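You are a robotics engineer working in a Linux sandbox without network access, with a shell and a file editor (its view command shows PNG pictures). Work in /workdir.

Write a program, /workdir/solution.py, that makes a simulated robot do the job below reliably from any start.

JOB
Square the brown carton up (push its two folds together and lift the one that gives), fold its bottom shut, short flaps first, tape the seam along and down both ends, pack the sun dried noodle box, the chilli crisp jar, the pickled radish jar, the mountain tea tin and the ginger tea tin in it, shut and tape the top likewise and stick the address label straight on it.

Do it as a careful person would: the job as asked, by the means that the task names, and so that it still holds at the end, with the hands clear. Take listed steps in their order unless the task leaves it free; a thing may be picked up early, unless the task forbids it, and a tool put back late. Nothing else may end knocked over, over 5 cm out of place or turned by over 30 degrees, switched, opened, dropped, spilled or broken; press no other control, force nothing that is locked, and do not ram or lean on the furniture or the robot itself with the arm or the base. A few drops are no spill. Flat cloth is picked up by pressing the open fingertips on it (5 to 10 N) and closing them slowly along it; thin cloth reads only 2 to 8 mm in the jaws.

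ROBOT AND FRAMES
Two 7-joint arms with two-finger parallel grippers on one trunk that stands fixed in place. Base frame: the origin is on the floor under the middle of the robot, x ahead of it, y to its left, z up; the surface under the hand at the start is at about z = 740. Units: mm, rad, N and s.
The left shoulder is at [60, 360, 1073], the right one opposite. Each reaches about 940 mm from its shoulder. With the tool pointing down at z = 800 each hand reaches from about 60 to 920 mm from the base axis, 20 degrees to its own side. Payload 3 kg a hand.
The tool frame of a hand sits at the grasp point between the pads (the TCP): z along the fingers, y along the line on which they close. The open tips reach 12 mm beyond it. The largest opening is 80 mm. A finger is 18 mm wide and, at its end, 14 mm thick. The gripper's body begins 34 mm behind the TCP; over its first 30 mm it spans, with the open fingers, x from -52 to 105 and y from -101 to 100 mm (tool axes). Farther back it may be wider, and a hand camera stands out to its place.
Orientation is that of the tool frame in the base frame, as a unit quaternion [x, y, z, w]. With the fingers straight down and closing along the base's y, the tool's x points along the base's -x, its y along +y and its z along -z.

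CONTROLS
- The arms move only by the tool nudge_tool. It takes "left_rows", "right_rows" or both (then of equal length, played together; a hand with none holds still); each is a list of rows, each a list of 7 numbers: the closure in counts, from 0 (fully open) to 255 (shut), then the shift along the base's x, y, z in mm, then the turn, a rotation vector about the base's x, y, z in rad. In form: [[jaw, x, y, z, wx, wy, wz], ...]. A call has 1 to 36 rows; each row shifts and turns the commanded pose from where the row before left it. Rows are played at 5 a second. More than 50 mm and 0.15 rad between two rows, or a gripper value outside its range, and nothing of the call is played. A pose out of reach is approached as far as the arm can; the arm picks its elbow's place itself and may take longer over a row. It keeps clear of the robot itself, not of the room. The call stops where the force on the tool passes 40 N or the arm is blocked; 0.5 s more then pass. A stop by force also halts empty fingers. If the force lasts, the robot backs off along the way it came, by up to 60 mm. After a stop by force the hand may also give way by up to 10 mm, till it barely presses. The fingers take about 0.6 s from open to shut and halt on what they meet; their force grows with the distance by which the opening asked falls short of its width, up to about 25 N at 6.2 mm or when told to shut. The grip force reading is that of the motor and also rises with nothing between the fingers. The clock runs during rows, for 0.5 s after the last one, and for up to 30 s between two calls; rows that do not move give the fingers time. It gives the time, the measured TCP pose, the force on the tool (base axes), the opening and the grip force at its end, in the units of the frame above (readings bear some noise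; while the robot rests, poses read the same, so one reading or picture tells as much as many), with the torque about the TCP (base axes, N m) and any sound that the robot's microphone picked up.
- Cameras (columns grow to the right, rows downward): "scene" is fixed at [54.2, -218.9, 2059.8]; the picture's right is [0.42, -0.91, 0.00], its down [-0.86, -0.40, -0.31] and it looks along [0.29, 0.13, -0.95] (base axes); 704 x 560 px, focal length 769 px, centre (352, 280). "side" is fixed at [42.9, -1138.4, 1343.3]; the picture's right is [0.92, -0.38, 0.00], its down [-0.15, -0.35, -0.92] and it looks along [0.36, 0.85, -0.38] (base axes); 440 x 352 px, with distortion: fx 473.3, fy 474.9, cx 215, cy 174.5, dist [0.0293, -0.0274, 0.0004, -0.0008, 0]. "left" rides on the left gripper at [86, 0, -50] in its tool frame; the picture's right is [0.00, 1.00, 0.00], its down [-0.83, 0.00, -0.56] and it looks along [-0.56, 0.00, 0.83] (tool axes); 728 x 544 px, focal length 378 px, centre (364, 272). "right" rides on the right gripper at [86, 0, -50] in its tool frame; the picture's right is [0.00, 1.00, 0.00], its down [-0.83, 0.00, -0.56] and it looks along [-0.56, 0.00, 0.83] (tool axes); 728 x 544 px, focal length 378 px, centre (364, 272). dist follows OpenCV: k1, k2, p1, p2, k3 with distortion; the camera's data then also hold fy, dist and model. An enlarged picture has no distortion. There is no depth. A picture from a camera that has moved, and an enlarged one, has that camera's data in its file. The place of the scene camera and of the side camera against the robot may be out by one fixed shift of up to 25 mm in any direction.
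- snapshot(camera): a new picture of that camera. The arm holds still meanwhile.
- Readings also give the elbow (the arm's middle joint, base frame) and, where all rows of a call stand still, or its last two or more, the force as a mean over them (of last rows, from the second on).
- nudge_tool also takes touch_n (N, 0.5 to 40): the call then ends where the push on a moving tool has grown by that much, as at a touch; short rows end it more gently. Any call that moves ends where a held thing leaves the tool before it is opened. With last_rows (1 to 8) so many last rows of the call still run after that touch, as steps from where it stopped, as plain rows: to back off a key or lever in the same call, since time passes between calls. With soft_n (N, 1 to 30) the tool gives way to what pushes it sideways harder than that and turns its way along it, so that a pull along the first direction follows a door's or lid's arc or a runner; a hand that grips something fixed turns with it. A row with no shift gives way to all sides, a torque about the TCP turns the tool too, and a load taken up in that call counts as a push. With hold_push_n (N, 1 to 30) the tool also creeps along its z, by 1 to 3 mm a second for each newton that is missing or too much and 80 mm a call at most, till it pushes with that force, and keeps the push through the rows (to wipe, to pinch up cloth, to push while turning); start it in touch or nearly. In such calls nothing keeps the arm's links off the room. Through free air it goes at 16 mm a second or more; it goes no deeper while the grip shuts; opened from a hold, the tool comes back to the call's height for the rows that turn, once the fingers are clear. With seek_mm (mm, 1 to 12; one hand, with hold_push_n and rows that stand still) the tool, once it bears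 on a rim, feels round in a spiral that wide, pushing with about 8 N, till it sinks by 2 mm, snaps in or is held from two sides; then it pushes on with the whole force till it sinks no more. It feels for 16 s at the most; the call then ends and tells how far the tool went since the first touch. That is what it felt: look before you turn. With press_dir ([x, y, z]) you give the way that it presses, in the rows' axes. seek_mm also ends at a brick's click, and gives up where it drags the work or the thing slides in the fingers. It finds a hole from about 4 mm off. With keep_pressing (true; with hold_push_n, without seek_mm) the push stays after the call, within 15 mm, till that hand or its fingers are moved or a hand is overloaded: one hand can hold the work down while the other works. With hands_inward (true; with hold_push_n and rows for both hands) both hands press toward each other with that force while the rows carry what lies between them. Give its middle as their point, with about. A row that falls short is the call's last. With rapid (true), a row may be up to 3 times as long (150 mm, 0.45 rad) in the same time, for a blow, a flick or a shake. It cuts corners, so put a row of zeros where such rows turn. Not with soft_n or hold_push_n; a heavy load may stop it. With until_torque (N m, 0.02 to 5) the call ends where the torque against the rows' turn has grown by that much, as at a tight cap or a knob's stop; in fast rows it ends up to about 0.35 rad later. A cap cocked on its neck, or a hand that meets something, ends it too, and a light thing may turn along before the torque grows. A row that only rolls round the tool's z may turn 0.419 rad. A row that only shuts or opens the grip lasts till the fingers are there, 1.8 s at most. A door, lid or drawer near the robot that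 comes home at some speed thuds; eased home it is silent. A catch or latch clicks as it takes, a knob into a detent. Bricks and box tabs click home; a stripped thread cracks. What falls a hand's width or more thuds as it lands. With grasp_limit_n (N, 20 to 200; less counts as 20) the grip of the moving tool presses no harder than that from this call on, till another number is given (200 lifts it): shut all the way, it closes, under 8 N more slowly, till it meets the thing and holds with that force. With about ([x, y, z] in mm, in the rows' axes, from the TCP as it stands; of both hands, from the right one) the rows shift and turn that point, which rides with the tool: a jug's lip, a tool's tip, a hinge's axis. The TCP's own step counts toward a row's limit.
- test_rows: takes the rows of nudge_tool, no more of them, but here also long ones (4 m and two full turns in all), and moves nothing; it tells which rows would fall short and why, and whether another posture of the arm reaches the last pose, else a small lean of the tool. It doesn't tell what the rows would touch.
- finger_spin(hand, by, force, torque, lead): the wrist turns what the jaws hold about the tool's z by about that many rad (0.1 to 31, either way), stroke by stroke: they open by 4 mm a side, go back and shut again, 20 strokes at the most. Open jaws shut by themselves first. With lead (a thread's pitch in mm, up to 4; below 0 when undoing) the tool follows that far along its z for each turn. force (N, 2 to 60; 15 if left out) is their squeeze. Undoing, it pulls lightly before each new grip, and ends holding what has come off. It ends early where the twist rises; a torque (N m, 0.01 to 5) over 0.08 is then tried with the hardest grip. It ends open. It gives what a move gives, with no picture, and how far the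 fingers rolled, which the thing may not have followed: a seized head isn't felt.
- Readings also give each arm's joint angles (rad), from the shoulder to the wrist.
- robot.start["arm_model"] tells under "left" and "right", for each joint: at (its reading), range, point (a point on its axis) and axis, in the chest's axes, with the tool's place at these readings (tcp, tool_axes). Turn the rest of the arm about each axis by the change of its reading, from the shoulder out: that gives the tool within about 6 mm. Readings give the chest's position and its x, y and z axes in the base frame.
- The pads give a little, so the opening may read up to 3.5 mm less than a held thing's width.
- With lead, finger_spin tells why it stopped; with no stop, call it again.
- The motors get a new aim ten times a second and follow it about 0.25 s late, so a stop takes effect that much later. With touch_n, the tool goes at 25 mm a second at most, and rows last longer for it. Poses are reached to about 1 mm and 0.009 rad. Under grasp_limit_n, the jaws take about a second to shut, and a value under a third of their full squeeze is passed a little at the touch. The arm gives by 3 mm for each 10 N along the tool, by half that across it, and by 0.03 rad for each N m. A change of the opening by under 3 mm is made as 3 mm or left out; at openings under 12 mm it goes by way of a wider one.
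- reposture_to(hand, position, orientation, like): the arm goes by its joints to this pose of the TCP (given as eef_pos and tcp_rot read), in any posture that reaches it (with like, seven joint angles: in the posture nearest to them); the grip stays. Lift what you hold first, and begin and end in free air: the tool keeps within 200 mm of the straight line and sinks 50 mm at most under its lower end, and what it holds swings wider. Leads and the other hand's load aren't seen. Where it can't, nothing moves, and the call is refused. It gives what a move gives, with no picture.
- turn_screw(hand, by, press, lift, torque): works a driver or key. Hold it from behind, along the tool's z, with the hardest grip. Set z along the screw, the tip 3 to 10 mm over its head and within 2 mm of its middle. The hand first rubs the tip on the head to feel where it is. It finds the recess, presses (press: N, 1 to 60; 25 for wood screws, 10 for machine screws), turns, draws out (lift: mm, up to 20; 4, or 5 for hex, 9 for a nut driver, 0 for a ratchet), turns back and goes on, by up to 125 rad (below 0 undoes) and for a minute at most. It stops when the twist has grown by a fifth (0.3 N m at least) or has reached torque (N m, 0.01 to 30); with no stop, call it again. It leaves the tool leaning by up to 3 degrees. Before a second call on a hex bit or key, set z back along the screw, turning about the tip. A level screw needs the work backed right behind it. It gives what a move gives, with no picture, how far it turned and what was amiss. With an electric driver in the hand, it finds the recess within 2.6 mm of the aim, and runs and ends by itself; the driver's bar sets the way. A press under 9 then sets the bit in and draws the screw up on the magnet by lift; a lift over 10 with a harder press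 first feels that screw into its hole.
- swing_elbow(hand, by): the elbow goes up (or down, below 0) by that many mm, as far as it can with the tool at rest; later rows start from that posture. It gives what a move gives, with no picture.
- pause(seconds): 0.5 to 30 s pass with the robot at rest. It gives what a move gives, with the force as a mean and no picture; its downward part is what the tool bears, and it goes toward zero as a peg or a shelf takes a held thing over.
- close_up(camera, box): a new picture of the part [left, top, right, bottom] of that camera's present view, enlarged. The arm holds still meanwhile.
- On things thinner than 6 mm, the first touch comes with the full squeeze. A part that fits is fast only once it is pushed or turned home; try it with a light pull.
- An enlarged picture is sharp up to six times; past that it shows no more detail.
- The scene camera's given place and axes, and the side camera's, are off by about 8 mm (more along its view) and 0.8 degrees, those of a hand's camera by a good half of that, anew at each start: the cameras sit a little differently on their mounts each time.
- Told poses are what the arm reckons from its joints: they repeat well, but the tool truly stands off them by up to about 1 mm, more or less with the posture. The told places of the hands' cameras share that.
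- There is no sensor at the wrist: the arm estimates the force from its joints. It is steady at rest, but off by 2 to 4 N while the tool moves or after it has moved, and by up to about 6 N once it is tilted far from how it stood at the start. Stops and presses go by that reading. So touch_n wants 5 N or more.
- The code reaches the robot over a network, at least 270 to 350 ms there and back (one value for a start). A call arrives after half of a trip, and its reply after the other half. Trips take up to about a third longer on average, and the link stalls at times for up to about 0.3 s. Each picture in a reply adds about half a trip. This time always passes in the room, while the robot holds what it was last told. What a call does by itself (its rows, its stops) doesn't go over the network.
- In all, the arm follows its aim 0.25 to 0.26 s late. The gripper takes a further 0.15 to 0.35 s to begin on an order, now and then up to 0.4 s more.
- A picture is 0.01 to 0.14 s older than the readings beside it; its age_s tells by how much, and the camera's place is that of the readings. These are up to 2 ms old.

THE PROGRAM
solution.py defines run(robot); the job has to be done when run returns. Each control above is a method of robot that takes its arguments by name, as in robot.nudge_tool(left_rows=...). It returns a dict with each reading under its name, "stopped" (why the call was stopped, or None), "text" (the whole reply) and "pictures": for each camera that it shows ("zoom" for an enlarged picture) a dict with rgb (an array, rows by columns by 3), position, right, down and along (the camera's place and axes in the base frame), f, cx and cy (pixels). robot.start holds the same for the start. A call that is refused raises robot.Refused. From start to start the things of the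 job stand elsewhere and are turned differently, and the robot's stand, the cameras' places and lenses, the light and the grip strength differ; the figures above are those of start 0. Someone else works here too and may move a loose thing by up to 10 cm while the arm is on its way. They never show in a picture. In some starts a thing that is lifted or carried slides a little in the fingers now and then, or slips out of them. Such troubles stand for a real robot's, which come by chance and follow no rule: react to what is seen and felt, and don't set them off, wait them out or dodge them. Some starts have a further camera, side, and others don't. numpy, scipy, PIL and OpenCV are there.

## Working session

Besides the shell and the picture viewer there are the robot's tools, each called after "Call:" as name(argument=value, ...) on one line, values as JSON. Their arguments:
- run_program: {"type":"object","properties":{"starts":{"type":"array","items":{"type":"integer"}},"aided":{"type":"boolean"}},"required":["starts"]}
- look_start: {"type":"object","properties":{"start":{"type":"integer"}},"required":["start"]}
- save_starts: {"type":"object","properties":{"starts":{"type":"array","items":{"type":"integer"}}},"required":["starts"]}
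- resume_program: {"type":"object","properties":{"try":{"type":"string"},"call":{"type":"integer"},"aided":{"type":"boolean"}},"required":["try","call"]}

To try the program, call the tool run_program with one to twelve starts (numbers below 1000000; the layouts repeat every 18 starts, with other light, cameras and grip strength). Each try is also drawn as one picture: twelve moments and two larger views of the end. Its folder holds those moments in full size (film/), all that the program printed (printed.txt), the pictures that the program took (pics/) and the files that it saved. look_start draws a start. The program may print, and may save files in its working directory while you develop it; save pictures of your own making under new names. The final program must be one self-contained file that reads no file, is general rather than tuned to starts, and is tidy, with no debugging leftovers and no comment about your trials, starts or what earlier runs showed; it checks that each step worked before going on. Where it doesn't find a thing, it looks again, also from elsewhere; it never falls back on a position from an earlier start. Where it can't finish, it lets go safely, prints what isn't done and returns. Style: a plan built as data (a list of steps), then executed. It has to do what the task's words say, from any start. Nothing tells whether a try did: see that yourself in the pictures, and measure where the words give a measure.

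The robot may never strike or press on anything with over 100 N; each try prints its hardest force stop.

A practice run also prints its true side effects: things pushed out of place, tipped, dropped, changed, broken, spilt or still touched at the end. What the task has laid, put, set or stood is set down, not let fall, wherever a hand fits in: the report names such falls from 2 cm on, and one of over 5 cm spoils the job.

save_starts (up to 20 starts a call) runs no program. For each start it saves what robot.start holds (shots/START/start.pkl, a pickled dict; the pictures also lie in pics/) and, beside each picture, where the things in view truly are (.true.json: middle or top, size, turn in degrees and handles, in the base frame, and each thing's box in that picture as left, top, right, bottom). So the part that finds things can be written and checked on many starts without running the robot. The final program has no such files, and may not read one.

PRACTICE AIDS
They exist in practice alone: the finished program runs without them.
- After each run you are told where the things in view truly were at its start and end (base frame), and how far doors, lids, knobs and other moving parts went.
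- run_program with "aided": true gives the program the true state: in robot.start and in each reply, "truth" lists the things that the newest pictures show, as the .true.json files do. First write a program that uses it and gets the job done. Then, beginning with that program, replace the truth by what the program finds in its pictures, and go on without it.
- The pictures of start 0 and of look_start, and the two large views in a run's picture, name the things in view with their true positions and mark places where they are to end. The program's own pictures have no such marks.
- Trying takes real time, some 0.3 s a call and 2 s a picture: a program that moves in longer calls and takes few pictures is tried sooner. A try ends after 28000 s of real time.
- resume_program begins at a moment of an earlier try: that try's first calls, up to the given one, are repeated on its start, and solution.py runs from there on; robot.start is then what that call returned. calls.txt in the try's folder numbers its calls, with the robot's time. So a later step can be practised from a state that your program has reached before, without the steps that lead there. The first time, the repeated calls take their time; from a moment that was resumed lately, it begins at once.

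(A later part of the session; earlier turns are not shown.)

```bash
cd /workdir && cat src/a_core.py src/b_arm.py
```

```text
"""Sets up a flat carton, packs it, tapes it and labels it with two arms. Units: mm, N, degrees."""
import math
from itertools import takewhile
from typing import NamedTuple

import cv2
import numpy as np
from scipy.spatial.transform import Rotation

X, Y, Z = np.eye(3)
HANDS = ('left', 'right')
OTHER = {'left': 'right', 'right': 'left'}
SIDE = {'left': 1, 'right': -1}
TABLE = 740.0
HIGH = 1090.0                       # height at which the hands travel


class Trouble(Exception):
    """A step did not work."""


class OutOfReach(Trouble):
    """The arms have no way to do something, and did not try."""


# ---------------------------------------------------------------- geometry

def vec(*values):
    return np.array(values, float)


def unit(v):
    return np.asarray(v, float) / np.linalg.norm(v)


def cos_sin(angle):
    return math.cos(math.radians(angle)), math.sin(math.radians(angle))


def shift(x=0.0, y=0.0, z=0.0):
    T = np.eye(4)
    T[:3, 3] = x, y, z
    return T


def turn(axis, angle):
    T = np.eye(4)
    T[:3, :3] = Rotation.from_rotvec(unit(axis) * math.radians(angle)).as_matrix()
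    return T


def stand(x, y, yaw, z=TABLE):
    return shift(x, y, z) @ turn(Z, yaw)


def axes(z, x):
    """The orientation whose z axis is z and whose x axis is nearest to x."""
    z = unit(z)
    x = unit(x - z * np.dot(x, z))
    T = np.eye(4)
    T[:3, :3] = np.column_stack([x, np.cross(z, x), z])
    return T


def touch(place, orientation, part=(0, 0, 0)):
    """The tool pose that brings the tool's point `part` to `place`."""
    return shift(*place) @ orientation @ shift(*-vec(*part))


def apply(T, points):
    return np.asarray(points, float) @ T[..., :3, :3].swapaxes(-1, -2) + (T[:3, 3] if T.ndim == 2 else T[..., None, :3, 3])


def yaw_of(T):
    return math.degrees(math.atan2(T[1, 0], T[0, 0]))


def wrap(angle, period=360):
    return (angle + period / 2) % period - period / 2


def raised(T, height=HIGH):
    return shift(z=max(0, height - T[2, 3])) @ T


def difference(a, b):
    return b[:3, 3] - a[:3, 3], Rotation.from_matrix(b[:3, :3] @ a[:3, :3].T).as_rotvec()


def distance(a, b):
    """How far apart two poses are, with 100 mm for each radian."""
    move, spin = difference(a, b)
    return np.linalg.norm(move) + 100 * np.linalg.norm(spin)


def blend(a, b, share):
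    move, spin = difference(a, b)
    T = shift(*(a[:3, 3] + move * share))
    T[:3, :3] = Rotation.from_rotvec(spin * share).as_matrix() @ a[:3, :3]
    return T


def row_count(a, b, step, spin_step):
    move, spin = difference(a, b)
    return max(1, math.ceil(max(np.linalg.norm(move) / step, np.linalg.norm(spin) / spin_step) - 1e-6))


def filled(ways, step, spin_step):
    """Equally long lists of poses for each hand, with poses between them so that no step is longer than given."""
    out = {hand: [way[0]] for hand, way in ways.items()}
    for goals in list(zip(*ways.values()))[1:]:
        starts = [way[-1] for way in out.values()]
        n = max(row_count(a, b, step, spin_step) for a, b in zip(starts, goals))
        for way, a, b in zip(out.values(), starts, goals):
            way += [blend(a, b, k / n) for k in range(1, n + 1)]
    return out


DOWN = axes(-Z, -X)                 # fingers down, closing along y, camera toward the robot


def box_distance(box, centres, radii=0):
    """Distances from spheres to a box, given as (pose, half sizes), or a drum, given as (pose, (radius, half height))."""
    local = apply(np.linalg.inv(box[0]), centres)
    if len(box[1]) == 2:
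        local = np.stack([np.hypot(local[..., 0], local[..., 1]), local[..., 2]], -1)
    outside = np.abs(local) - box[1]
    return np.linalg.norm(np.maximum(outside, 0), axis=-1) + np.minimum(outside.max(-1), 0) - radii


def cloud(box):
    """Spheres (rows of centre and radius) that stand in for a box or a drum."""
    pose, half = box
    if len(half) == 2:
        return np.array([[*apply(pose, (0, 0, z)), half[0]] for z in (-half[1] / 2, half[1] / 2)])
    grid = np.stack(np.meshgrid(*[np.linspace(-h, h, int(h / 12) + 2) for h in half]), -1).reshape(-1, 3)
    return np.c_[apply(pose, grid), np.zeros(len(grid))]


def gap(boxes, spheres):
    return min([box_distance(box, spheres[:, :3], spheres[:, 3]).min() for box in boxes], default=np.inf)


# ---------------------------------------------------------------- the arms' kinematics and outline

def beads(a, b, radius, count):
    return [np.r_[vec(*a) + (vec(*b) - vec(*a)) * t, radius] for t in np.linspace(0, 1, count)]


HAND_BODY = np.array(beads((0, -80, -54), (0, 80, -54), 21, 9) + beads((0, -76, -78), (0, 76, -78), 25, 7)
                     + beads((-38, 0, -55), (-38, 0, -68), 17, 2) + beads((96, 0, -57), (104, 0, -61), 20, 2)
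                     + beads((0, 0, -219), (0, 0, -137), 45, 3) + [[58, 0, -125, 28]])
LINK_BEADS = 21                     # the first spheres of an outline belong to the links, the rest to the hand


def fingers(opening):
    return [bead for side in (-1, 1) for bead in beads((0, side * (opening / 2 + 6), 4), (0, side * (opening / 2 + 12), -26), 9, 3)]


class Arm:
    """Works on whole batches of joint vectors."""

    def __init__(self, model, chest):
        self.zero, self.limits = np.array(model['at']), np.array(model['range'])
        self.axis = np.array([unit(a) for a in model['axis']])
        self.shoulder = np.add(model['point'][0], chest)
        self.link = np.diff(np.vstack([model['point'], model['tcp']]), axis=0)
        self.tool = Rotation.from_matrix(np.array(model['tool_axes']).T).as_matrix()
        self.cross = np.array([np.cross(np.eye(3), a) for a in self.axis])
        self.cross2 = self.cross @ self.cross

    def forward(self, q):
        """Gives the tool's place and orientation and each joint's place and axis."""
        angle = (q - self.zero)[..., None, None]
        joint = np.eye(3) + np.sin(angle) * self.cross + (1 - np.cos(angle)) * self.cross2
        R, places, directions = np.eye(3), [np.broadcast_to(self.shoulder, q.shape[:-1] + (3,))], []
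        for i in range(7):
            R = R @ joint[..., i, :, :]
            directions.append(R @ self.axis[i])
            places.append(places[-1] + R @ self.link[i])
        return places[-1], R @ self.tool, np.stack(places[:-1], -2), np.stack(directions, -2)

    def solve(self, q, pose, rounds):
        middle, half = self.limits.mean(1), np.ptp(self.limits, axis=1) / 2
        for k in range(rounds + 1):
            p, R, places, directions = self.forward(q)
            error = np.concatenate([(pose[..., :3, 3] - p) / 300,
                                    Rotation.from_matrix(pose[..., :3, :3] @ R.swapaxes(1, 2)).as_rotvec()], -1)
            if k == rounds:
                return q, 300 * np.linalg.norm(error, axis=1)
            J = np.concatenate([np.cross(directions, p[:, None] - places) / 300, directions], -1)
            W = np.clip(1.02 - ((q - middle) / half) ** 6, 0.02, 1)[..., None] * J
            dq = (W @ np.linalg.solve(J.swapaxes(1, 2) @ W + 1e-4 * np.eye(6), error[..., None]))[..., 0]
            q = np.clip(q + dq * np.minimum(1, 0.4 / (np.abs(dq).max(1, keepdims=True) + 1e-9)), *self.limits.T)

    def follow(self, q, poses):
        """Joint paths along the poses from each of q, and how far (rad) they stay from limits and singular postures."""
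        path, margin = [], np.inf
        for k in range(poses.shape[-3]):
            before = q
            q, error = self.solve(q, poses[..., k, :, :], 3 if k else 25)
            free = np.minimum(q - self.limits[:, 0], self.limits[:, 1] - q).min(-1)
            free = np.minimum(free, np.minimum(np.abs(q[:, 5]) + 0.1, q[:, 3] - 0.5))
            if k:
                free = np.minimum(free, 0.9 - np.abs(q - before).max(-1))
            margin = np.minimum(margin, free - np.maximum(error - 0.5, 0) / 10)
            path.append(q)
        return np.stack(path, 1), margin

    def outline(self, q, load):
        """Spheres (centres, radii) round the links, the hand and what it holds."""
        p, R, places, directions = self.forward(q)
        elbow, wrist, a4, a5, a6 = places[..., 3, :], places[..., 4, :], *np.moveaxis(directions[..., 3:6, :], -2, 0)
        fore = a5 * np.sign((a5 * (wrist - elbow)).sum(-1, keepdims=True))
        links = [(places[..., 0, :], places[..., 2, :], 62, 5), (elbow - 45 * a4, elbow + 45 * a4, 60, 3),
                 (wrist - 354 * fore, wrist - 234 * fore, 57, 3),
                 (wrist - 194 * fore + 45 * a6, wrist - 64 * fore + 82 * a6, 40, 4),
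                 (wrist - 5 * a6, wrist + 82 * a6, 48, 3), (wrist, p - 207 * R[..., 2], 46, 3)]
        hand = np.vstack([HAND_BODY, *load])
        centres = np.stack([a + (b - a) * t for a, b, _, n in links for t in np.linspace(0, 1, n)], -2)
        centres = np.concatenate([centres, p[..., None, :] + hand[:, :3] @ R.swapaxes(-1, -2)], -2)
        return centres, np.r_[[r for _, _, r, n in links for _ in range(n)], hand[:, 3]]

    def seeds(self, count):
        low, high = vec(-1, -0.5, -0.8, 1.2, -2.4, 0.6, -3.0), vec(1, 0.8, 0.8, 2.6, 2.4, 2.2, 1.6)
        return np.random.default_rng(0).uniform(low, high, (count, 7))


def arm_room(a, b):
    """A score for the room between two outlines. The hands may come nearer to each other than the links."""
    gaps = np.linalg.norm(a[0][..., :, None, :] - b[0][..., None, :, :], axis=-1) - a[1][:, None] - b[1]
    hands = gaps[..., LINK_BEADS:, LINK_BEADS:].min((-1, -2))
    links = np.minimum(gaps[..., :LINK_BEADS, :].min((-1, -2)), gaps[..., :LINK_BEADS].min((-1, -2)))
    return np.minimum(hands / 40, links / 150)
```

```bash
cd /workdir && cat src/c_rig.py
```

```text
# ---------------------------------------------------------------- moving

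GENTLE, FIRM = 20, 200                # limits of the grip


class Move(NamedTuple):
    ways: dict                      # for one or both hands, equally long lists of poses or of (pose, opening)
    step: float = 45                # the longest row
    width: tuple = None             # the openings between which the jaws must then hold something
    sound: str = None               # what must be heard during it
    touch: float = None             # the force at which it ends early
    guard: float = None             # the force at which it has met something and fails
    push: float = None              # the force with which the fingers bear down during it
    squeeze: float = None           # the hardest grip from here on
    stay: bool = False              # only the jaws move, wherever the move before has left the hand
    wait: float = 0                 # seconds to hold still afterwards
    slack: float = 0                # by how much the arm may fall short of its end
    joints: dict = {}               # the postures in which hands begin, if they have to travel here first


def go(hand, *points, **options):
    return Move({hand: points}, **options)


def both(place, *values, **options):
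    """A move of both hands through place(hand, value) for each value."""
    return Move({hand: [place(hand, value) for value in values] for hand in HANDS}, **options)


def pose_of(point):
    return point[0] if isinstance(point, tuple) else point


def strokes(moves):
    """Equally long lists of the poses through which the moves lead each hand."""
    now = {hand: pose_of(way[0]) for move in moves[::-1] for hand, way in move.ways.items()}
    ways = {hand: [] for move in moves for hand in move.ways}
    for move in moves:
        count = len(next(iter(move.ways.values())))
        for k in range(count - 1, -1, -3)[::-1]:
            now.update({hand: pose_of(way[k]) for hand, way in move.ways.items()})
            for hand in ways:
                ways[hand].append(now[hand])
    return {hand: [pose_of(next(m.ways[hand][0] for m in moves if hand in m.ways))] + way for hand, way in ways.items()}


def sweep(moves, loads={}):
    """Spheres that fill the room through which the moves lead the hands and what they hold."""
    tracks, bodies = {}, {}
    for move in moves:
        for hand, way in move.ways.items():
            for point in way:
                if isinstance(point, tuple) or hand not in bodies:
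                    bodies[hand] = np.vstack([HAND_BODY, fingers(point[1] if isinstance(point, tuple) else 0),
                                              *loads.get(hand, ())])
                tracks.setdefault(hand, []).append(np.c_[apply(pose_of(point), bodies[hand][:, :3]), bodies[hand][:, 3]])
    return np.vstack([np.linspace(a, b, int(np.abs(b - a).max() / 15) + 2)[1:].reshape(-1, 4)
                      for track in tracks.values() for a, b in zip(track[:1] + track, track)])


PARKED = {hand: shift(310, 550 * SIDE[hand], HIGH + 80) @ DOWN for hand in HANDS}
PARKED_JOINTS = vec(0, -0.9, 0, 2.7, 0, 1.4, 0)
WORK = ('table', 'flat', 'carton')


class Rig:
    """The robot, with the poses and openings that its hands were last told."""

    def __init__(self, robot):
        self.robot, self.now = robot, robot.start
        self.arms = {h: Arm(robot.start['arm_model'][h], robot.start['chest position']) for h in HANDS}
        self.aim = {h: self.pose(h) for h in HANDS}
        self.jaws = {h: 80 for h in HANDS}
        self.loads = {}                             # spheres round what a hand holds
        self.busy = None                            # the hand that must stay where it is
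        self.things = {'table': [(shift(z=TABLE - 500), (3000, 3000, 510))],       # boxes that the arms avoid
                       'trunk': [(shift(-360), (200, 150, 3000))]
                       + [(shift(50, 360 * SIDE[h], 640), (85, 85, 300)) for h in HANDS]}

    def pose(self, hand):
        T = shift(*self.now[hand + '_eef_pos'])
        T[:3, :3] = Rotation.from_quat(self.now[hand + '_tcp_rot']).as_matrix()
        return T

    def joints(self, hand):
        return np.array(self.now[hand + '_joint angles'])

    def force(self, hand):
        return np.array(self.now[hand + '_force'])

    def width(self, hand):
        return self.now[hand + '_grip_width']

    def outline(self, hand, joints=None):
        return self.arms[hand].outline(self.joints(hand) if joints is None else joints, self.loads.get(hand, ()))

    def boxes(self, without=()):
        return [box for name, boxes in self.things.items() if name not in without for box in boxes]

    def nudge(self, move):
        """Plays one move. False if it ended at a touch."""
        rows, aim = {h: [] for h in move.ways}, dict(self.aim)
        for points in zip(*move.ways.values()):
            goals = {}
            for hand, point in zip(rows, points):
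                goals[hand], self.jaws[hand] = point if isinstance(point, tuple) else (point, self.jaws[hand])
                if move.push:
                    goals[hand] = shift(z=aim[hand][2, 3] - goals[hand][2, 3]) @ goals[hand]
                if move.stay:
                    goals[hand] = aim[hand]
            n = max(row_count(aim[h], goals[h], move.step, 0.14) for h in rows)
            for hand in rows:
                closure = round(255 * (1 - self.jaws[hand] / 80))
                rows[hand] += [[closure] + (np.concatenate(difference(aim[hand], goals[hand])) / n).tolist()] * n
            aim.update(goals)
        forces = {'touch_n': move.touch or move.guard, 'hold_push_n': move.push, 'grasp_limit_n': move.squeeze}
        options = {name: force for name, force in forces.items() if force}
        heard, stop = '', None
        for first in range(0, max(map(len, rows.values())), 36):
            self.now = self.robot.nudge_tool(**{h + '_rows': rows[h][first:first + 36] for h in rows}, **options)
            heard += ''.join(line for line in self.now['text'].splitlines() if line.startswith('heard'))
            stop = self.now['stopped'] or next((why for why in ('out of reach', 'other arm') if why in self.now['text']), None)
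            if stop:
                break
        self.aim = {h: self.pose(h) for h in HANDS} if stop or move.push else aim
        near = not self.now['stopped'] and all(distance(self.aim[h], aim[h]) < move.slack for h in rows)
        if stop and not near and not (move.touch and 'as much as was asked' in stop):
            raise Trouble(stop)
        if move.width and not all(move.width[0] < self.width(h) < move.width[1] for h in rows):
            raise Trouble('the jaws do not hold what they should')
        if move.sound and move.sound not in heard:
            raise Trouble('no %s was heard' % move.sound)
        for _ in range(math.ceil(move.wait / 30)):
            self.now = self.robot.pause(seconds=min(move.wait, 30))
        return not stop

    def rehearse(self, moves):
        """Asks the robot whether its arms can follow the moves from where they are."""
        ways = strokes([Move({hand: [self.aim[hand]] for hand in strokes(moves)})] + moves)
        while len(next(iter(ways.values()))) > 37:
            detours = [[distance(a, b) + distance(b, c) - distance(a, c) for a, b, c in zip(way, way[1:], way[2:])]
                       for way in ways.values()]
            for way in ways.values():
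                del way[1 + np.argmin(np.sum(detours, axis=0))]
        verdict = self.robot.test_rows(**{hand + '_rows': [[0, *np.concatenate(difference(a, b)).tolist()]
                                                           for a, b in zip(way, way[1:])] for hand, way in ways.items()})['text']
        if 'fall short' in verdict:
            raise OutOfReach(verdict)

    def rise(self, hand):
        if self.aim[hand][2, 3] < HIGH - 60:
            self.nudge(go(hand, raised(self.aim[hand])))

    def route(self, hand, goal, other):
        """A way through free air to these joint angles, past the other arm's outline: (score, joint angles on it)."""
        arm, here = self.arms[hand], self.joints(hand)
        for spread, count in ((0, 1), (0.35, 60), (0.7, 200)):
            via = (here + goal) / 2 + np.random.default_rng(0).normal(0, spread, (count, 7))
            via = np.clip(via, *(arm.limits + [0.15, -0.15]).T)
            paths = np.concatenate([np.linspace(here, via, 9, axis=1)[:, 1:], np.linspace(via, goal, 9, axis=1)[:, 1:]], 1)
            room = np.minimum(self.room(hand, paths[:, :-1], True), arm_room(self.outline(hand, paths[:, :-1]), other).min(1))
            score = np.minimum(room, 0.6) - 0.02 * np.abs(np.diff(paths, axis=1)).sum((1, 2)) + 0.02 * np.abs(goal - here).sum()
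            if score.max() > 0.45:
                break
        return score.max(), paths[np.argmax(score)]

    def travel(self, hand, pose, goal):
        """Goes to the pose, which the joint angles `goal` reach, in hops that keep the arm on a clear route."""
        score, path = self.route(hand, goal, self.outline(OTHER[hand]))
        if score < 0:
            raise OutOfReach('no clear way for the %s arm' % hand)
        for k, joints in enumerate(path):
            last = k == len(path) - 1
            corner = k == 7 and not np.allclose(2 * joints, path[6] + path[8])
            if last or corner or np.abs(path[k + 1] - self.joints(hand)).max() > 0.9:
                place, R = (pose[:3, 3], pose[:3, :3]) if last else self.arms[hand].forward(joints)[:2]
                try:
                    self.now = self.robot.reposture_to(hand=hand, position=place.tolist(), like=joints.tolist(),
                                                       orientation=Rotation.from_matrix(R).as_quat().tolist())
                except self.robot.Refused as refusal:
                    if last:
                        raise OutOfReach(str(refusal))
                self.aim[hand] = self.pose(hand)
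                if self.now['stopped']:
                    raise Trouble(self.now['stopped'])

    def park(self, hand):
        self.rise(hand)
        if np.linalg.norm(difference(self.aim[hand], PARKED[hand])[0]) > 10:
            self.travel(hand, PARKED[hand], self.arms[hand].solve(PARKED_JOINTS[None], PARKED[hand], 20)[0][0])

    def room(self, hand, paths, carried=False):
        """A score for the room that joint paths leave between the things and the links, or the whole arm."""
        centres, radii = self.outline(hand, paths)
        count = None if carried else LINK_BEADS
        gaps = np.min([box_distance(box, centres[..., :count, :], radii[:count]).min(1) for box in self.boxes()], axis=0)
        return (gaps / np.where(np.arange(gaps.shape[1]) < LINK_BEADS, 100, 60)).min(1)

    def postures(self, hand, stroke):
        """The best few distinct joint paths along the stroke, and their scores: over 0 is feasible, 0.6 is easy."""
        arm = self.arms[hand]
        paths, margin = arm.follow(np.vstack([self.joints(hand), arm.seeds(39 * (hand != self.busy))]), np.array(stroke))
        twist = 0.03 * np.abs(paths[..., [0, 2]]).max(1).sum(1) + 0.015 * np.abs(paths[..., 4]).max(1)
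        good = np.argsort(-margin)[:max(1, (margin > 0).sum())]
        paths, score = paths[good], np.minimum(margin[good], 0.6)
        score = np.minimum(score, self.room(hand, paths)) + 0.05 - twist[good]
        keep = []
        for i in np.argsort(-score):
            if len(keep) < 6 and all(np.abs(paths[i, 0] - paths[k, 0]).max() > 0.3 for k in keep):
                keep.append(i)
        return paths[keep], score[keep]

    def rate(self, moves, touching=WORK, floor=-np.inf):
        """The score of the moves and the joint angles to begin them with. Gives up on scores under `floor`."""
        clear, options = (gap(self.boxes(touching), sweep(moves, self.loads)) - 2) / 40, {}
        if clear <= floor:
            return clear, None
        for hand, stroke in filled(strokes(moves), 70, 0.3).items():
            paths, scores = options[hand] = self.postures(hand, stroke)
            if scores[0] <= floor:
                return scores[0], None
        if len(options) == 1:
            if OTHER[hand] == self.busy:
                scores = np.minimum(scores, arm_room(self.outline(hand, paths), self.outline(self.busy)).min(1))
            return min(clear, scores.max()), {hand: paths[np.argmax(scores), 0]}
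        first = list(takewhile(lambda move: list(move.ways) == list(moves[0].ways)[:1], moves))
        alone = len(*filled(strokes(first), 70, 0.3).values()) - 1 if first else 0
        (left, left_scores), (right, right_scores) = options['left'], options['right']
        room = arm_room(self.outline('left', left[:, None, alone::2]), self.outline('right', right[None, :, alone::2]))
        room, scores = room.min(-1), np.minimum.outer(left_scores, right_scores)
        score = np.minimum(scores, room)
        i, k = np.unravel_index(np.argmax(score + 0.05 * (room + np.add.outer(left_scores, right_scores))), score.shape)
        return min(clear, score[i, k]), {'left': left[i, 0], 'right': right[k, 0]}

    def choose(self, variants, touching=WORK, floor=-np.inf, enough=0.35):
        """Of several lists of moves, the best one: (score, index, joint angles)."""
        best = floor, None, None
        for index, moves in enumerate(variants):
            score, joints = self.rate(moves, touching, best[0])
            if score > best[0]:
                best = score, index, joints
            if best[0] >= enough:
                break
        return best

    def prepare(self, variants, touching=WORK):
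        """The best variant's index and moves. The first move of each hand tells the posture to travel into."""
        _, index, joints = self.choose(variants, touching, 0)
        if index is None:
            raise OutOfReach('the arms cannot reach their work')
        joints.pop(self.busy, None)
        return index, [move._replace(joints={h: joints.pop(h) for h in move.ways if h in joints}) for move in variants[index]]

    def play(self, moves):
        waiting = {hand for move in moves for hand in move.joints}
        for k, move in enumerate(moves):
            for hand, joints in move.joints.items():
                other = OTHER[hand]
                self.rise(hand)
                if other != self.busy and (other in waiting or all(other not in m.ways for m in moves)):
                    self.park(other)
                self.travel(hand, pose_of(move.ways[hand][0]), joints)
                waiting.remove(hand)
                if not waiting and len(moves) > k + 2:
                    self.rehearse(moves[k:])
            self.nudge(move)

    def perform(self, variants, touching=WORK):
        self.play(self.prepare(variants, touching)[1])
```

```bash
cd /workdir && cat src/d_eye.py
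```

```text
# ---------------------------------------------------------------- seeing

def block(low, high):
    """The corners of a box."""
    return np.array([(x, y, z) for x in (low[0], high[0]) for y in (low[1], high[1]) for z in (low[2], high[2])], float)


def drum(radius, low, high):
    return np.array([(*np.multiply(radius, cos_sin(a)), z) for a in range(0, 360, 15) for z in (low, high)])


def ramp(values, zero, one):
    return np.clip((values - zero) / (one - zero), 0, 1)


def tint(red, yellow, spread):
    """How near a pixel's tone (redness, yellowness, brightness; the table's is 0) comes to this colour."""
    return lambda tone: ramp(np.hypot(tone[..., 0] - red, tone[..., 1] - yellow), spread * 1.5, spread * 0.5)


def either(*colours):
    return lambda tone: np.max([colour(tone) for colour in colours], axis=0)


class View:
    """A picture of a hand's camera, taken with the jaws open."""

    def __init__(self, hand, picture):
        self.hand, self.focal, self.centre = hand, picture['f'], vec(picture['cx'] - 0.5, picture['cy'] - 0.5)
        self.pose = shift(*picture['position'])
        self.pose[:3, :3] = np.column_stack([picture['right'], picture['down'], picture['along']])
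        red, green, blue = np.log(cv2.GaussianBlur(np.float32(picture['rgb']), (0, 0), 0.7) + 4).transpose(2, 0, 1)
        tone = np.dstack([red - green, green - blue, green])
        rows, columns = np.indices(green.shape)
        self.open = np.float32((rows < self.centre[1] + 0.27 * self.focal) | (abs(columns - self.centre[0]) < 0.32 * self.focal))
        grey = tone[(np.abs(tone[..., :2]).max(-1) < 0.14) & (green > 4.4) & (self.open > 0)]
        grey = grey[grey[:, :2].sum(1) < np.percentile(grey[:, :2].sum(1), 70)] if len(grey) > 99 else vec(0, 0, 5)[None]
        self.tone = tone - np.float32(np.median(grey, axis=0))

    def project(self, points, mount):
        """`mount` is how the camera sits off its told place: a shift and a rotation vector in degrees."""
        seen = apply(np.linalg.inv(self.pose), points) - mount[:3]
        seen = seen - np.cross(np.radians(mount[3:]), seen)
        return self.centre + self.focal * seen[..., :2] / np.maximum(seen[..., 2:], 20)


def sample(image, pixels):
    return cv2.remap(image, np.float32(np.clip(pixels, -9, 9999)), None, cv2.INTER_LINEAR)


def outline_points(parts):
    """Points on the outline of convex parts in a picture: weights on their corners, and outward normals."""
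    corners, cover = np.vstack(parts), np.zeros((1400, 1600), np.uint8)
    weights, normals, first = [], [], 0
    for part in parts:
        hull = cv2.convexHull(np.float32(part), returnPoints=False).ravel() + first
        cv2.fillConvexPoly(cover, np.int32(np.round((corners[hull] + 400) * 8)), 1, shift=3)
        for a, b in zip(hull, np.roll(hull, -1)):
            edge = corners[b] - corners[a]
            count = int(np.clip(np.linalg.norm(edge) / 4 + 0.5, 0, 200))
            for share in (np.arange(count) + 0.5) / max(count, 1):
                weights.append(np.bincount([a, b], [1 - share, share], len(corners)))
                normals.append(unit([edge[1], -edge[0]]))
        first += len(part)
    weights, normals = np.reshape(weights, (-1, len(corners))), np.reshape(normals, (-1, 2))
    column, row = np.clip(np.int32(weights @ corners + 2.5 * normals + 400.5), 0, [1599, 1399]).T
    return weights[cover[row, column] == 0], normals[cover[row, column] == 0]


class Sight(NamedTuple):
    values: np.ndarray              # x, y, yaw and what else the shape takes
    support: float                  # the share of the outline at which the pictures show an edge

    @property
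    def pose(self):
        return stand(*self.values[:3])


class Eyes:
    """Finds things in the pictures of the hands' cameras."""

    def __init__(self):
        self.mount = {hand: np.zeros(6) for hand in HANDS}

    def chart(self, views, colour, height, frame, size, cell):
        """A grid about the frame on a level plane; for each point its share of the colour and whether it is seen."""
        xs, ys = [np.arange(-half, half + 1, cell) for half in size]
        points = apply(frame, np.stack(np.broadcast_arrays(xs[:, None], ys[None], height), -1))
        total = count = 0
        for view in views:
            pixels = view.project(points, self.mount[view.hand])
            seen = sample(view.open, pixels)
            total, count = total + seen * sample(np.float32(colour(view.tone)), pixels), count + seen
        return points, np.dstack([total / np.maximum(count, 0.5), np.minimum(count, 1)])

    def spot(self, views, colour, height, patches, rims, frame, size, yaws, cell=3, allowed=None):
        """Where level patches show most of the colour and their rims least: (x, y, yaw, contrast)."""
        def stencil(polygons, yaw):
            mask = np.zeros((2 * reach + 1,) * 2, np.float32)
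            for polygon in polygons:
                hull = cv2.convexHull(np.float32(apply(turn(Z, yaw), polygon)[:, 1::-1] / cell + reach))
                cv2.fillConvexPoly(mask, np.int32(hull * 8), 1, shift=3)
            return mask

        def mean(mask):
            sums = cv2.filter2D(chart, -1, mask / mask.sum(), borderType=cv2.BORDER_CONSTANT)
            return sums[..., 0] / (sums[..., 1] + 0.04)

        points, chart = self.chart(views, colour, height, frame, size, cell)
        reach, best = int(np.linalg.norm(np.vstack(rims)[:, :2], axis=1).max() / cell) + 1, []
        barred = 0 if allowed is None else 2 * ~allowed(points)
        for yaw in yaws:
            inside = stencil(patches, yaw)
            match = mean(inside) - mean(stencil(rims, yaw) * (1 - inside)) - barred
            k = np.unravel_index(match.argmax(), match.shape)
            best.append((*points[k][:2], yaw_of(frame) + yaw, match[k]))
        return vec(*max(best, key=lambda found: found[3]))

    def fit(self, views, colour, shape, guess, doubt, reaches=(10, 6, 4, 2.5, 2.5), calibrate=False):
        """Moves the outline of shape(*further values), stood at x, y and yaw, onto the edges of the colour."""
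        def corners(state, view):
            parts = apply(stand(*state[:3]), np.vstack(shape(*state[3:n])))
            return view.project(parts, state[n:].reshape(2, 6)[HANDS.index(view.hand)])

        n, maps = len(guess), [np.float32(colour(view.tone)) for view in views]
        state = prior = np.concatenate([guess, *self.mount.values()])
        doubt = np.r_[doubt, [4, 4, 4, 0.45, 0.45, 0.45] * 2][:n + 12 * calibrate]
        cuts = np.cumsum([len(part) for part in shape(*guess[3:])])[:-1]
        for reach in reaches:
            slopes, offsets, strengths, whole = [], [], [], 0
            for view, image in zip(views, maps):
                here = corners(state, view)
                weights, normals = outline_points(np.split(here, cuts))
                steps = np.arange(-reach - 2.5, reach + 2.6, 0.5)
                across = (weights @ here)[:, None] + steps[:, None] * normals[:, None]
                seen = sample(view.open, across).min(1) > 0.9 if len(across) else []
                if np.any(seen):
                    whole = max(whole, len(seen))
                    drop = cv2.filter2D(sample(image, across[seen]), -1, vec(1, 1, 1, 1, 1, 0, -1, -1, -1, -1, -1)[None] / 5)
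                    best = np.argmax(drop[:, 5:-5] * (1 - 0.3 * np.abs(steps[5:-5]) / reach), axis=1) + 5
                    moved = [corners(state + 0.1 * step, view) - here for step in np.eye(len(state))[:len(doubt)]]
                    slopes.append(np.einsum('pc,kcd,pd->pk', weights[seen], moved, normals[seen], optimize=True) / 0.1)
                    offsets.append(steps[best])
                    strengths.append(drop[np.arange(len(best)), best])
            if not slopes:
                return Sight(state[:n], 0)
            slopes, offsets, strengths = np.vstack(slopes), np.concatenate(offsets), np.concatenate(strengths)
            change, drift = np.zeros(len(doubt)), (state - prior)[:len(doubt)]
            for scale in (reach, reach / 2, reach / 3, reach / 3):
                weighted = slopes.T * ramp(strengths, 0.2, 0.5) / (1 + ((offsets - slopes @ change) / scale) ** 2) / 4
                change = np.linalg.solve(weighted @ slopes + np.diag(doubt ** -2.0), weighted @ offsets - drift / doubt ** 2)
            state = state + np.r_[change, np.zeros(len(state) - len(doubt))]
        self.mount = dict(zip(HANDS, state[n:].reshape(2, 6)))
        shown = (strengths > 0.3) & (np.abs(offsets - slopes @ change) < 1.6)
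        return Sight(state[:n], shown.sum() / max(len(shown), 0.8 * whole))


# ---------------------------------------------------------------- the things, as the cameras see them

def band(channel, zero, one):
    """A colour that grows with a mix of redness, yellowness and brightness."""
    return lambda tone: ramp(tone @ np.float32(channel), zero, one)


def all_of(*colours):
    return lambda tone: np.prod([colour(tone) for colour in colours], axis=0)


def solid(colour):
    """The colour with the gaps in its print filled."""
    return lambda tone: cv2.morphologyEx(np.float32(colour(tone)), cv2.MORPH_CLOSE, np.ones((21, 21)))


REDNESS, YELLOWNESS, BRIGHTNESS = np.eye(3)
BROWN = tint(0.23, 0.32, 0.17)
RED = all_of(band(REDNESS, 0.35, 0.65), band((-0.15, 1, 0), 0.2, 0.08))
GREEN = band(REDNESS, -0.1, -0.3)
ORANGE = all_of(band(REDNESS, 0.42, 0.55), band(YELLOWNESS, 0.3, 0.45))
GOLD = all_of(band(REDNESS, 0.4, 0.3), band(REDNESS, -0.15, -0.05), either(
    band(YELLOWNESS, 0.4, 0.55), all_of(band(BRIGHTNESS, 0.3, 0.45), band(YELLOWNESS, 0.08, 0.18))))
BLUE = all_of(band((1, 1, 0), -0.25, -0.5), band(YELLOWNESS, -0.08, -0.2))
WHITE = all_of(band(BRIGHTNESS, 0, 0.3), tint(0, 0, 0.12))
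GREY = all_of(band(BRIGHTNESS, -0.9, -0.6), tint(0, 0, 0.17))
WARM = band((1, 1, 0), 0.02, 0.09)


class Kind(NamedTuple):
    colour: object
    parts: list                     # convex bodies that show the colour, in the thing's frame on the table
    period: float                   # the turn after which it looks the same
    size: np.ndarray = None         # half sizes
    mark: object = None             # a colour that tells it from other things, if its own does not


TIN = [block((-21.7, -21.7, 0), (21.7, 21.7, 68))], 90, vec(23.5, 23.5, 34)
JAR = Kind(GOLD, [drum(23, 55, 64)], 10, vec(25, 25, 32))
KINDS = {
    'noodle box': Kind(either(BLUE, tint(0.06, 0.17, 0.09)), [block((-57, -21, 2), (57, 21, 40))], 180, vec(58, 22, 20),
                       solid(BLUE)),
    'chilli jar': JAR, 'radish jar': JAR, 'mountain tin': Kind(GREEN, *TIN), 'ginger tin': Kind(ORANGE, *TIN),
    'gun': Kind(RED, [drum(36.2, 54, 55), block((-187.6, -36.3, 15), (-60.4, -18.3, 44))], 360),
    'label': Kind(WHITE, [block((-50, -31, 75), (50, 31, 75.5))], 180),
    'flat': Kind(BROWN, [np.array([(x, y, z) for x in (-118, 118) for y, z in
                                   ((168.4, 3), (168.4, 4), (30, 10), (-167.2, 13.5), (-167.2, 3))])], 180)}
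GOODS = tuple(KINDS)[:5]
ROOM = stand(600, -100, 0), (480, 560)              # where the work may lie: frame and half sizes


def find(eyes, views, name, frame=ROOM[0], size=ROOM[1], allowed=None):
    """Seeks a thing in a part of the table. Of the yaws that look the same it gets the one nearest to the frame's."""
    kind = KINDS[name]
    tops = [part[part[:, 2] > part[:, 2].max() - 11] for part in kind.parts]
    rims = [top + 9 * np.sign(top - top.mean(0)) for top in tops]
    yaws = np.arange(-kind.period / 2, kind.period / 2, 10 if kind.period <= 90 else 5) if kind.period > 10 else [0]
    guess = eyes.spot(views, kind.mark or kind.colour, np.mean([top[:, 2].mean() for top in tops]), tops, rims,
                      frame, size, yaws, 4 if name in ('flat', 'gun') else 3, allowed)
    best, doubt = Sight(guess[:3], 0), (20, 20, 10 if len(yaws) > 1 else 0.01)
    for offset in (0, 0, 0), (15, 0, 0), (-15, 0, 0), (0, 15, 0), (0, -15, 0), (0, 0, 15), (0, 0, -15):
        if guess[3] > 0.2 and best.support < 0.5 and abs(offset[2]) < kind.period:
            sight = eyes.fit(views, kind.colour, lambda: kind.parts, guess[:3] + offset, doubt, (12, 8, 5, 3, 2.5, 2.5))
            if sight.support > best.support and (allowed is None or allowed(sight.pose[:3, 3])):
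                best = sight
    return best


def find_table(eyes, views, flat):
    """Its frame, in the middle of the near edge with x across that edge, and half its width."""
    def slab(half, near=0, far=140):
        return block((near, -half, -3), (far, half, 0))

    guess = eyes.spot(views, either(GREY, BROWN), 0, [slab(365)], [slab(405, -40)], flat, (600, 640), range(-45, 46, 3), 8,
                      lambda points: np.linalg.norm(points - flat[:3, 3], axis=-1) < 330)
    return eyes.fit(views, GREY, lambda half: [slab(half, 0, 3000)], np.r_[guess[:3], 365], (30, 30, 10, 20), (20, 12, 6, 3))


def find_leaflet(eyes, views, table):
    """The middle of its foot, with x away from the robot."""
    guess = eyes.spot(views, all_of(WARM, GREY), 0, [block((0, -210, 0), (25, 210, 0))], [block((-20, -240, 0), (25, 240, 0))],
                      table @ shift(420), (130, 400), (-2, 0, 2), 3,
                      lambda points: (np.abs(apply(np.linalg.inv(table), points) - (420, -30, 0)) < 90).all(-1))
    plate = np.array([(x, y, z) for x, z in ((3, 0), (14, 30)) for y in (-210, 210)], float)
    return eyes.fit(views, WARM, lambda: [plate], guess[:3], (10, 20, 1), (6, 4, 2.5))


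HINGES = [(turn(Z, 90) @ shift(102, 0, 44), 68), (turn(Z, -90) @ shift(102, 0, 44), 68),
          (shift(72, 0, 48), 98), (turn(Z, 180) @ shift(72, 0, 48), 98)]


def standing_boxes(height, *flaps):
    """A carton whose frame is that high over the table, with its left, right, far and near flaps leaning outward."""
    return [(shift(z=height / 2 + 23), (74, 104, height / 2 + 23))] + [
        (shift(z=height) @ hinge @ turn(Y, angle) @ shift(z=35.5), (2, half, 35.5)) for (hinge, half), angle in zip(HINGES, flaps)]


def standing_parts(height):
    return lambda *flaps: [apply(pose, block(-vec(*half), half)) for pose, half in standing_boxes(height, *flaps)]


def lying_parts(shut):
    """A carton on its side, with its far end shut or open. Its upper wall lies `skew` to the left of the lower."""
    def shape(skew):
        shear = np.array([X, Y, (0, skew / 147, math.sqrt(max(1 - (skew / 140) ** 2, 0.01)))])
        return [part @ shear - skew / 2 * Y for part in parts]

    parts = [block((-46, -103.5, 0), (46, 103.5, 147)), block((-118, -98, 0), (52 if shut else 118, 98, 147)),
             block((-115, -103.5, 8), (46 if shut else 115, 103.5, 139))]
    return shape


def find_carton(eyes, views, shape, guess, doubt):
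    """Seeks the carton where it is expected, then all round that place."""
    best = eyes.fit(views, BROWN, shape, guess, doubt, (16, 10, 6, 4, 2.5, 2.5))
    if best.support < 0.6:
        body = shape(*guess[3:])[0]
        rough = eyes.spot(views, BROWN, body[:, 2].mean(), [body], [body + 50 * np.sign(body)], stand(*guess[:3]),
                          (330, 330), [0], 6)
        for yaw in (0, 20, -20, 40, -40):
            start = np.r_[rough[:2], guess[2] + yaw, guess[3:]]
            sight = eyes.fit(views, BROWN, shape, start, doubt, (40, 30, 20, 14, 10, 6, 4, 2.5, 2.5))
            best = sight if sight.support > best.support else best
    return best
```

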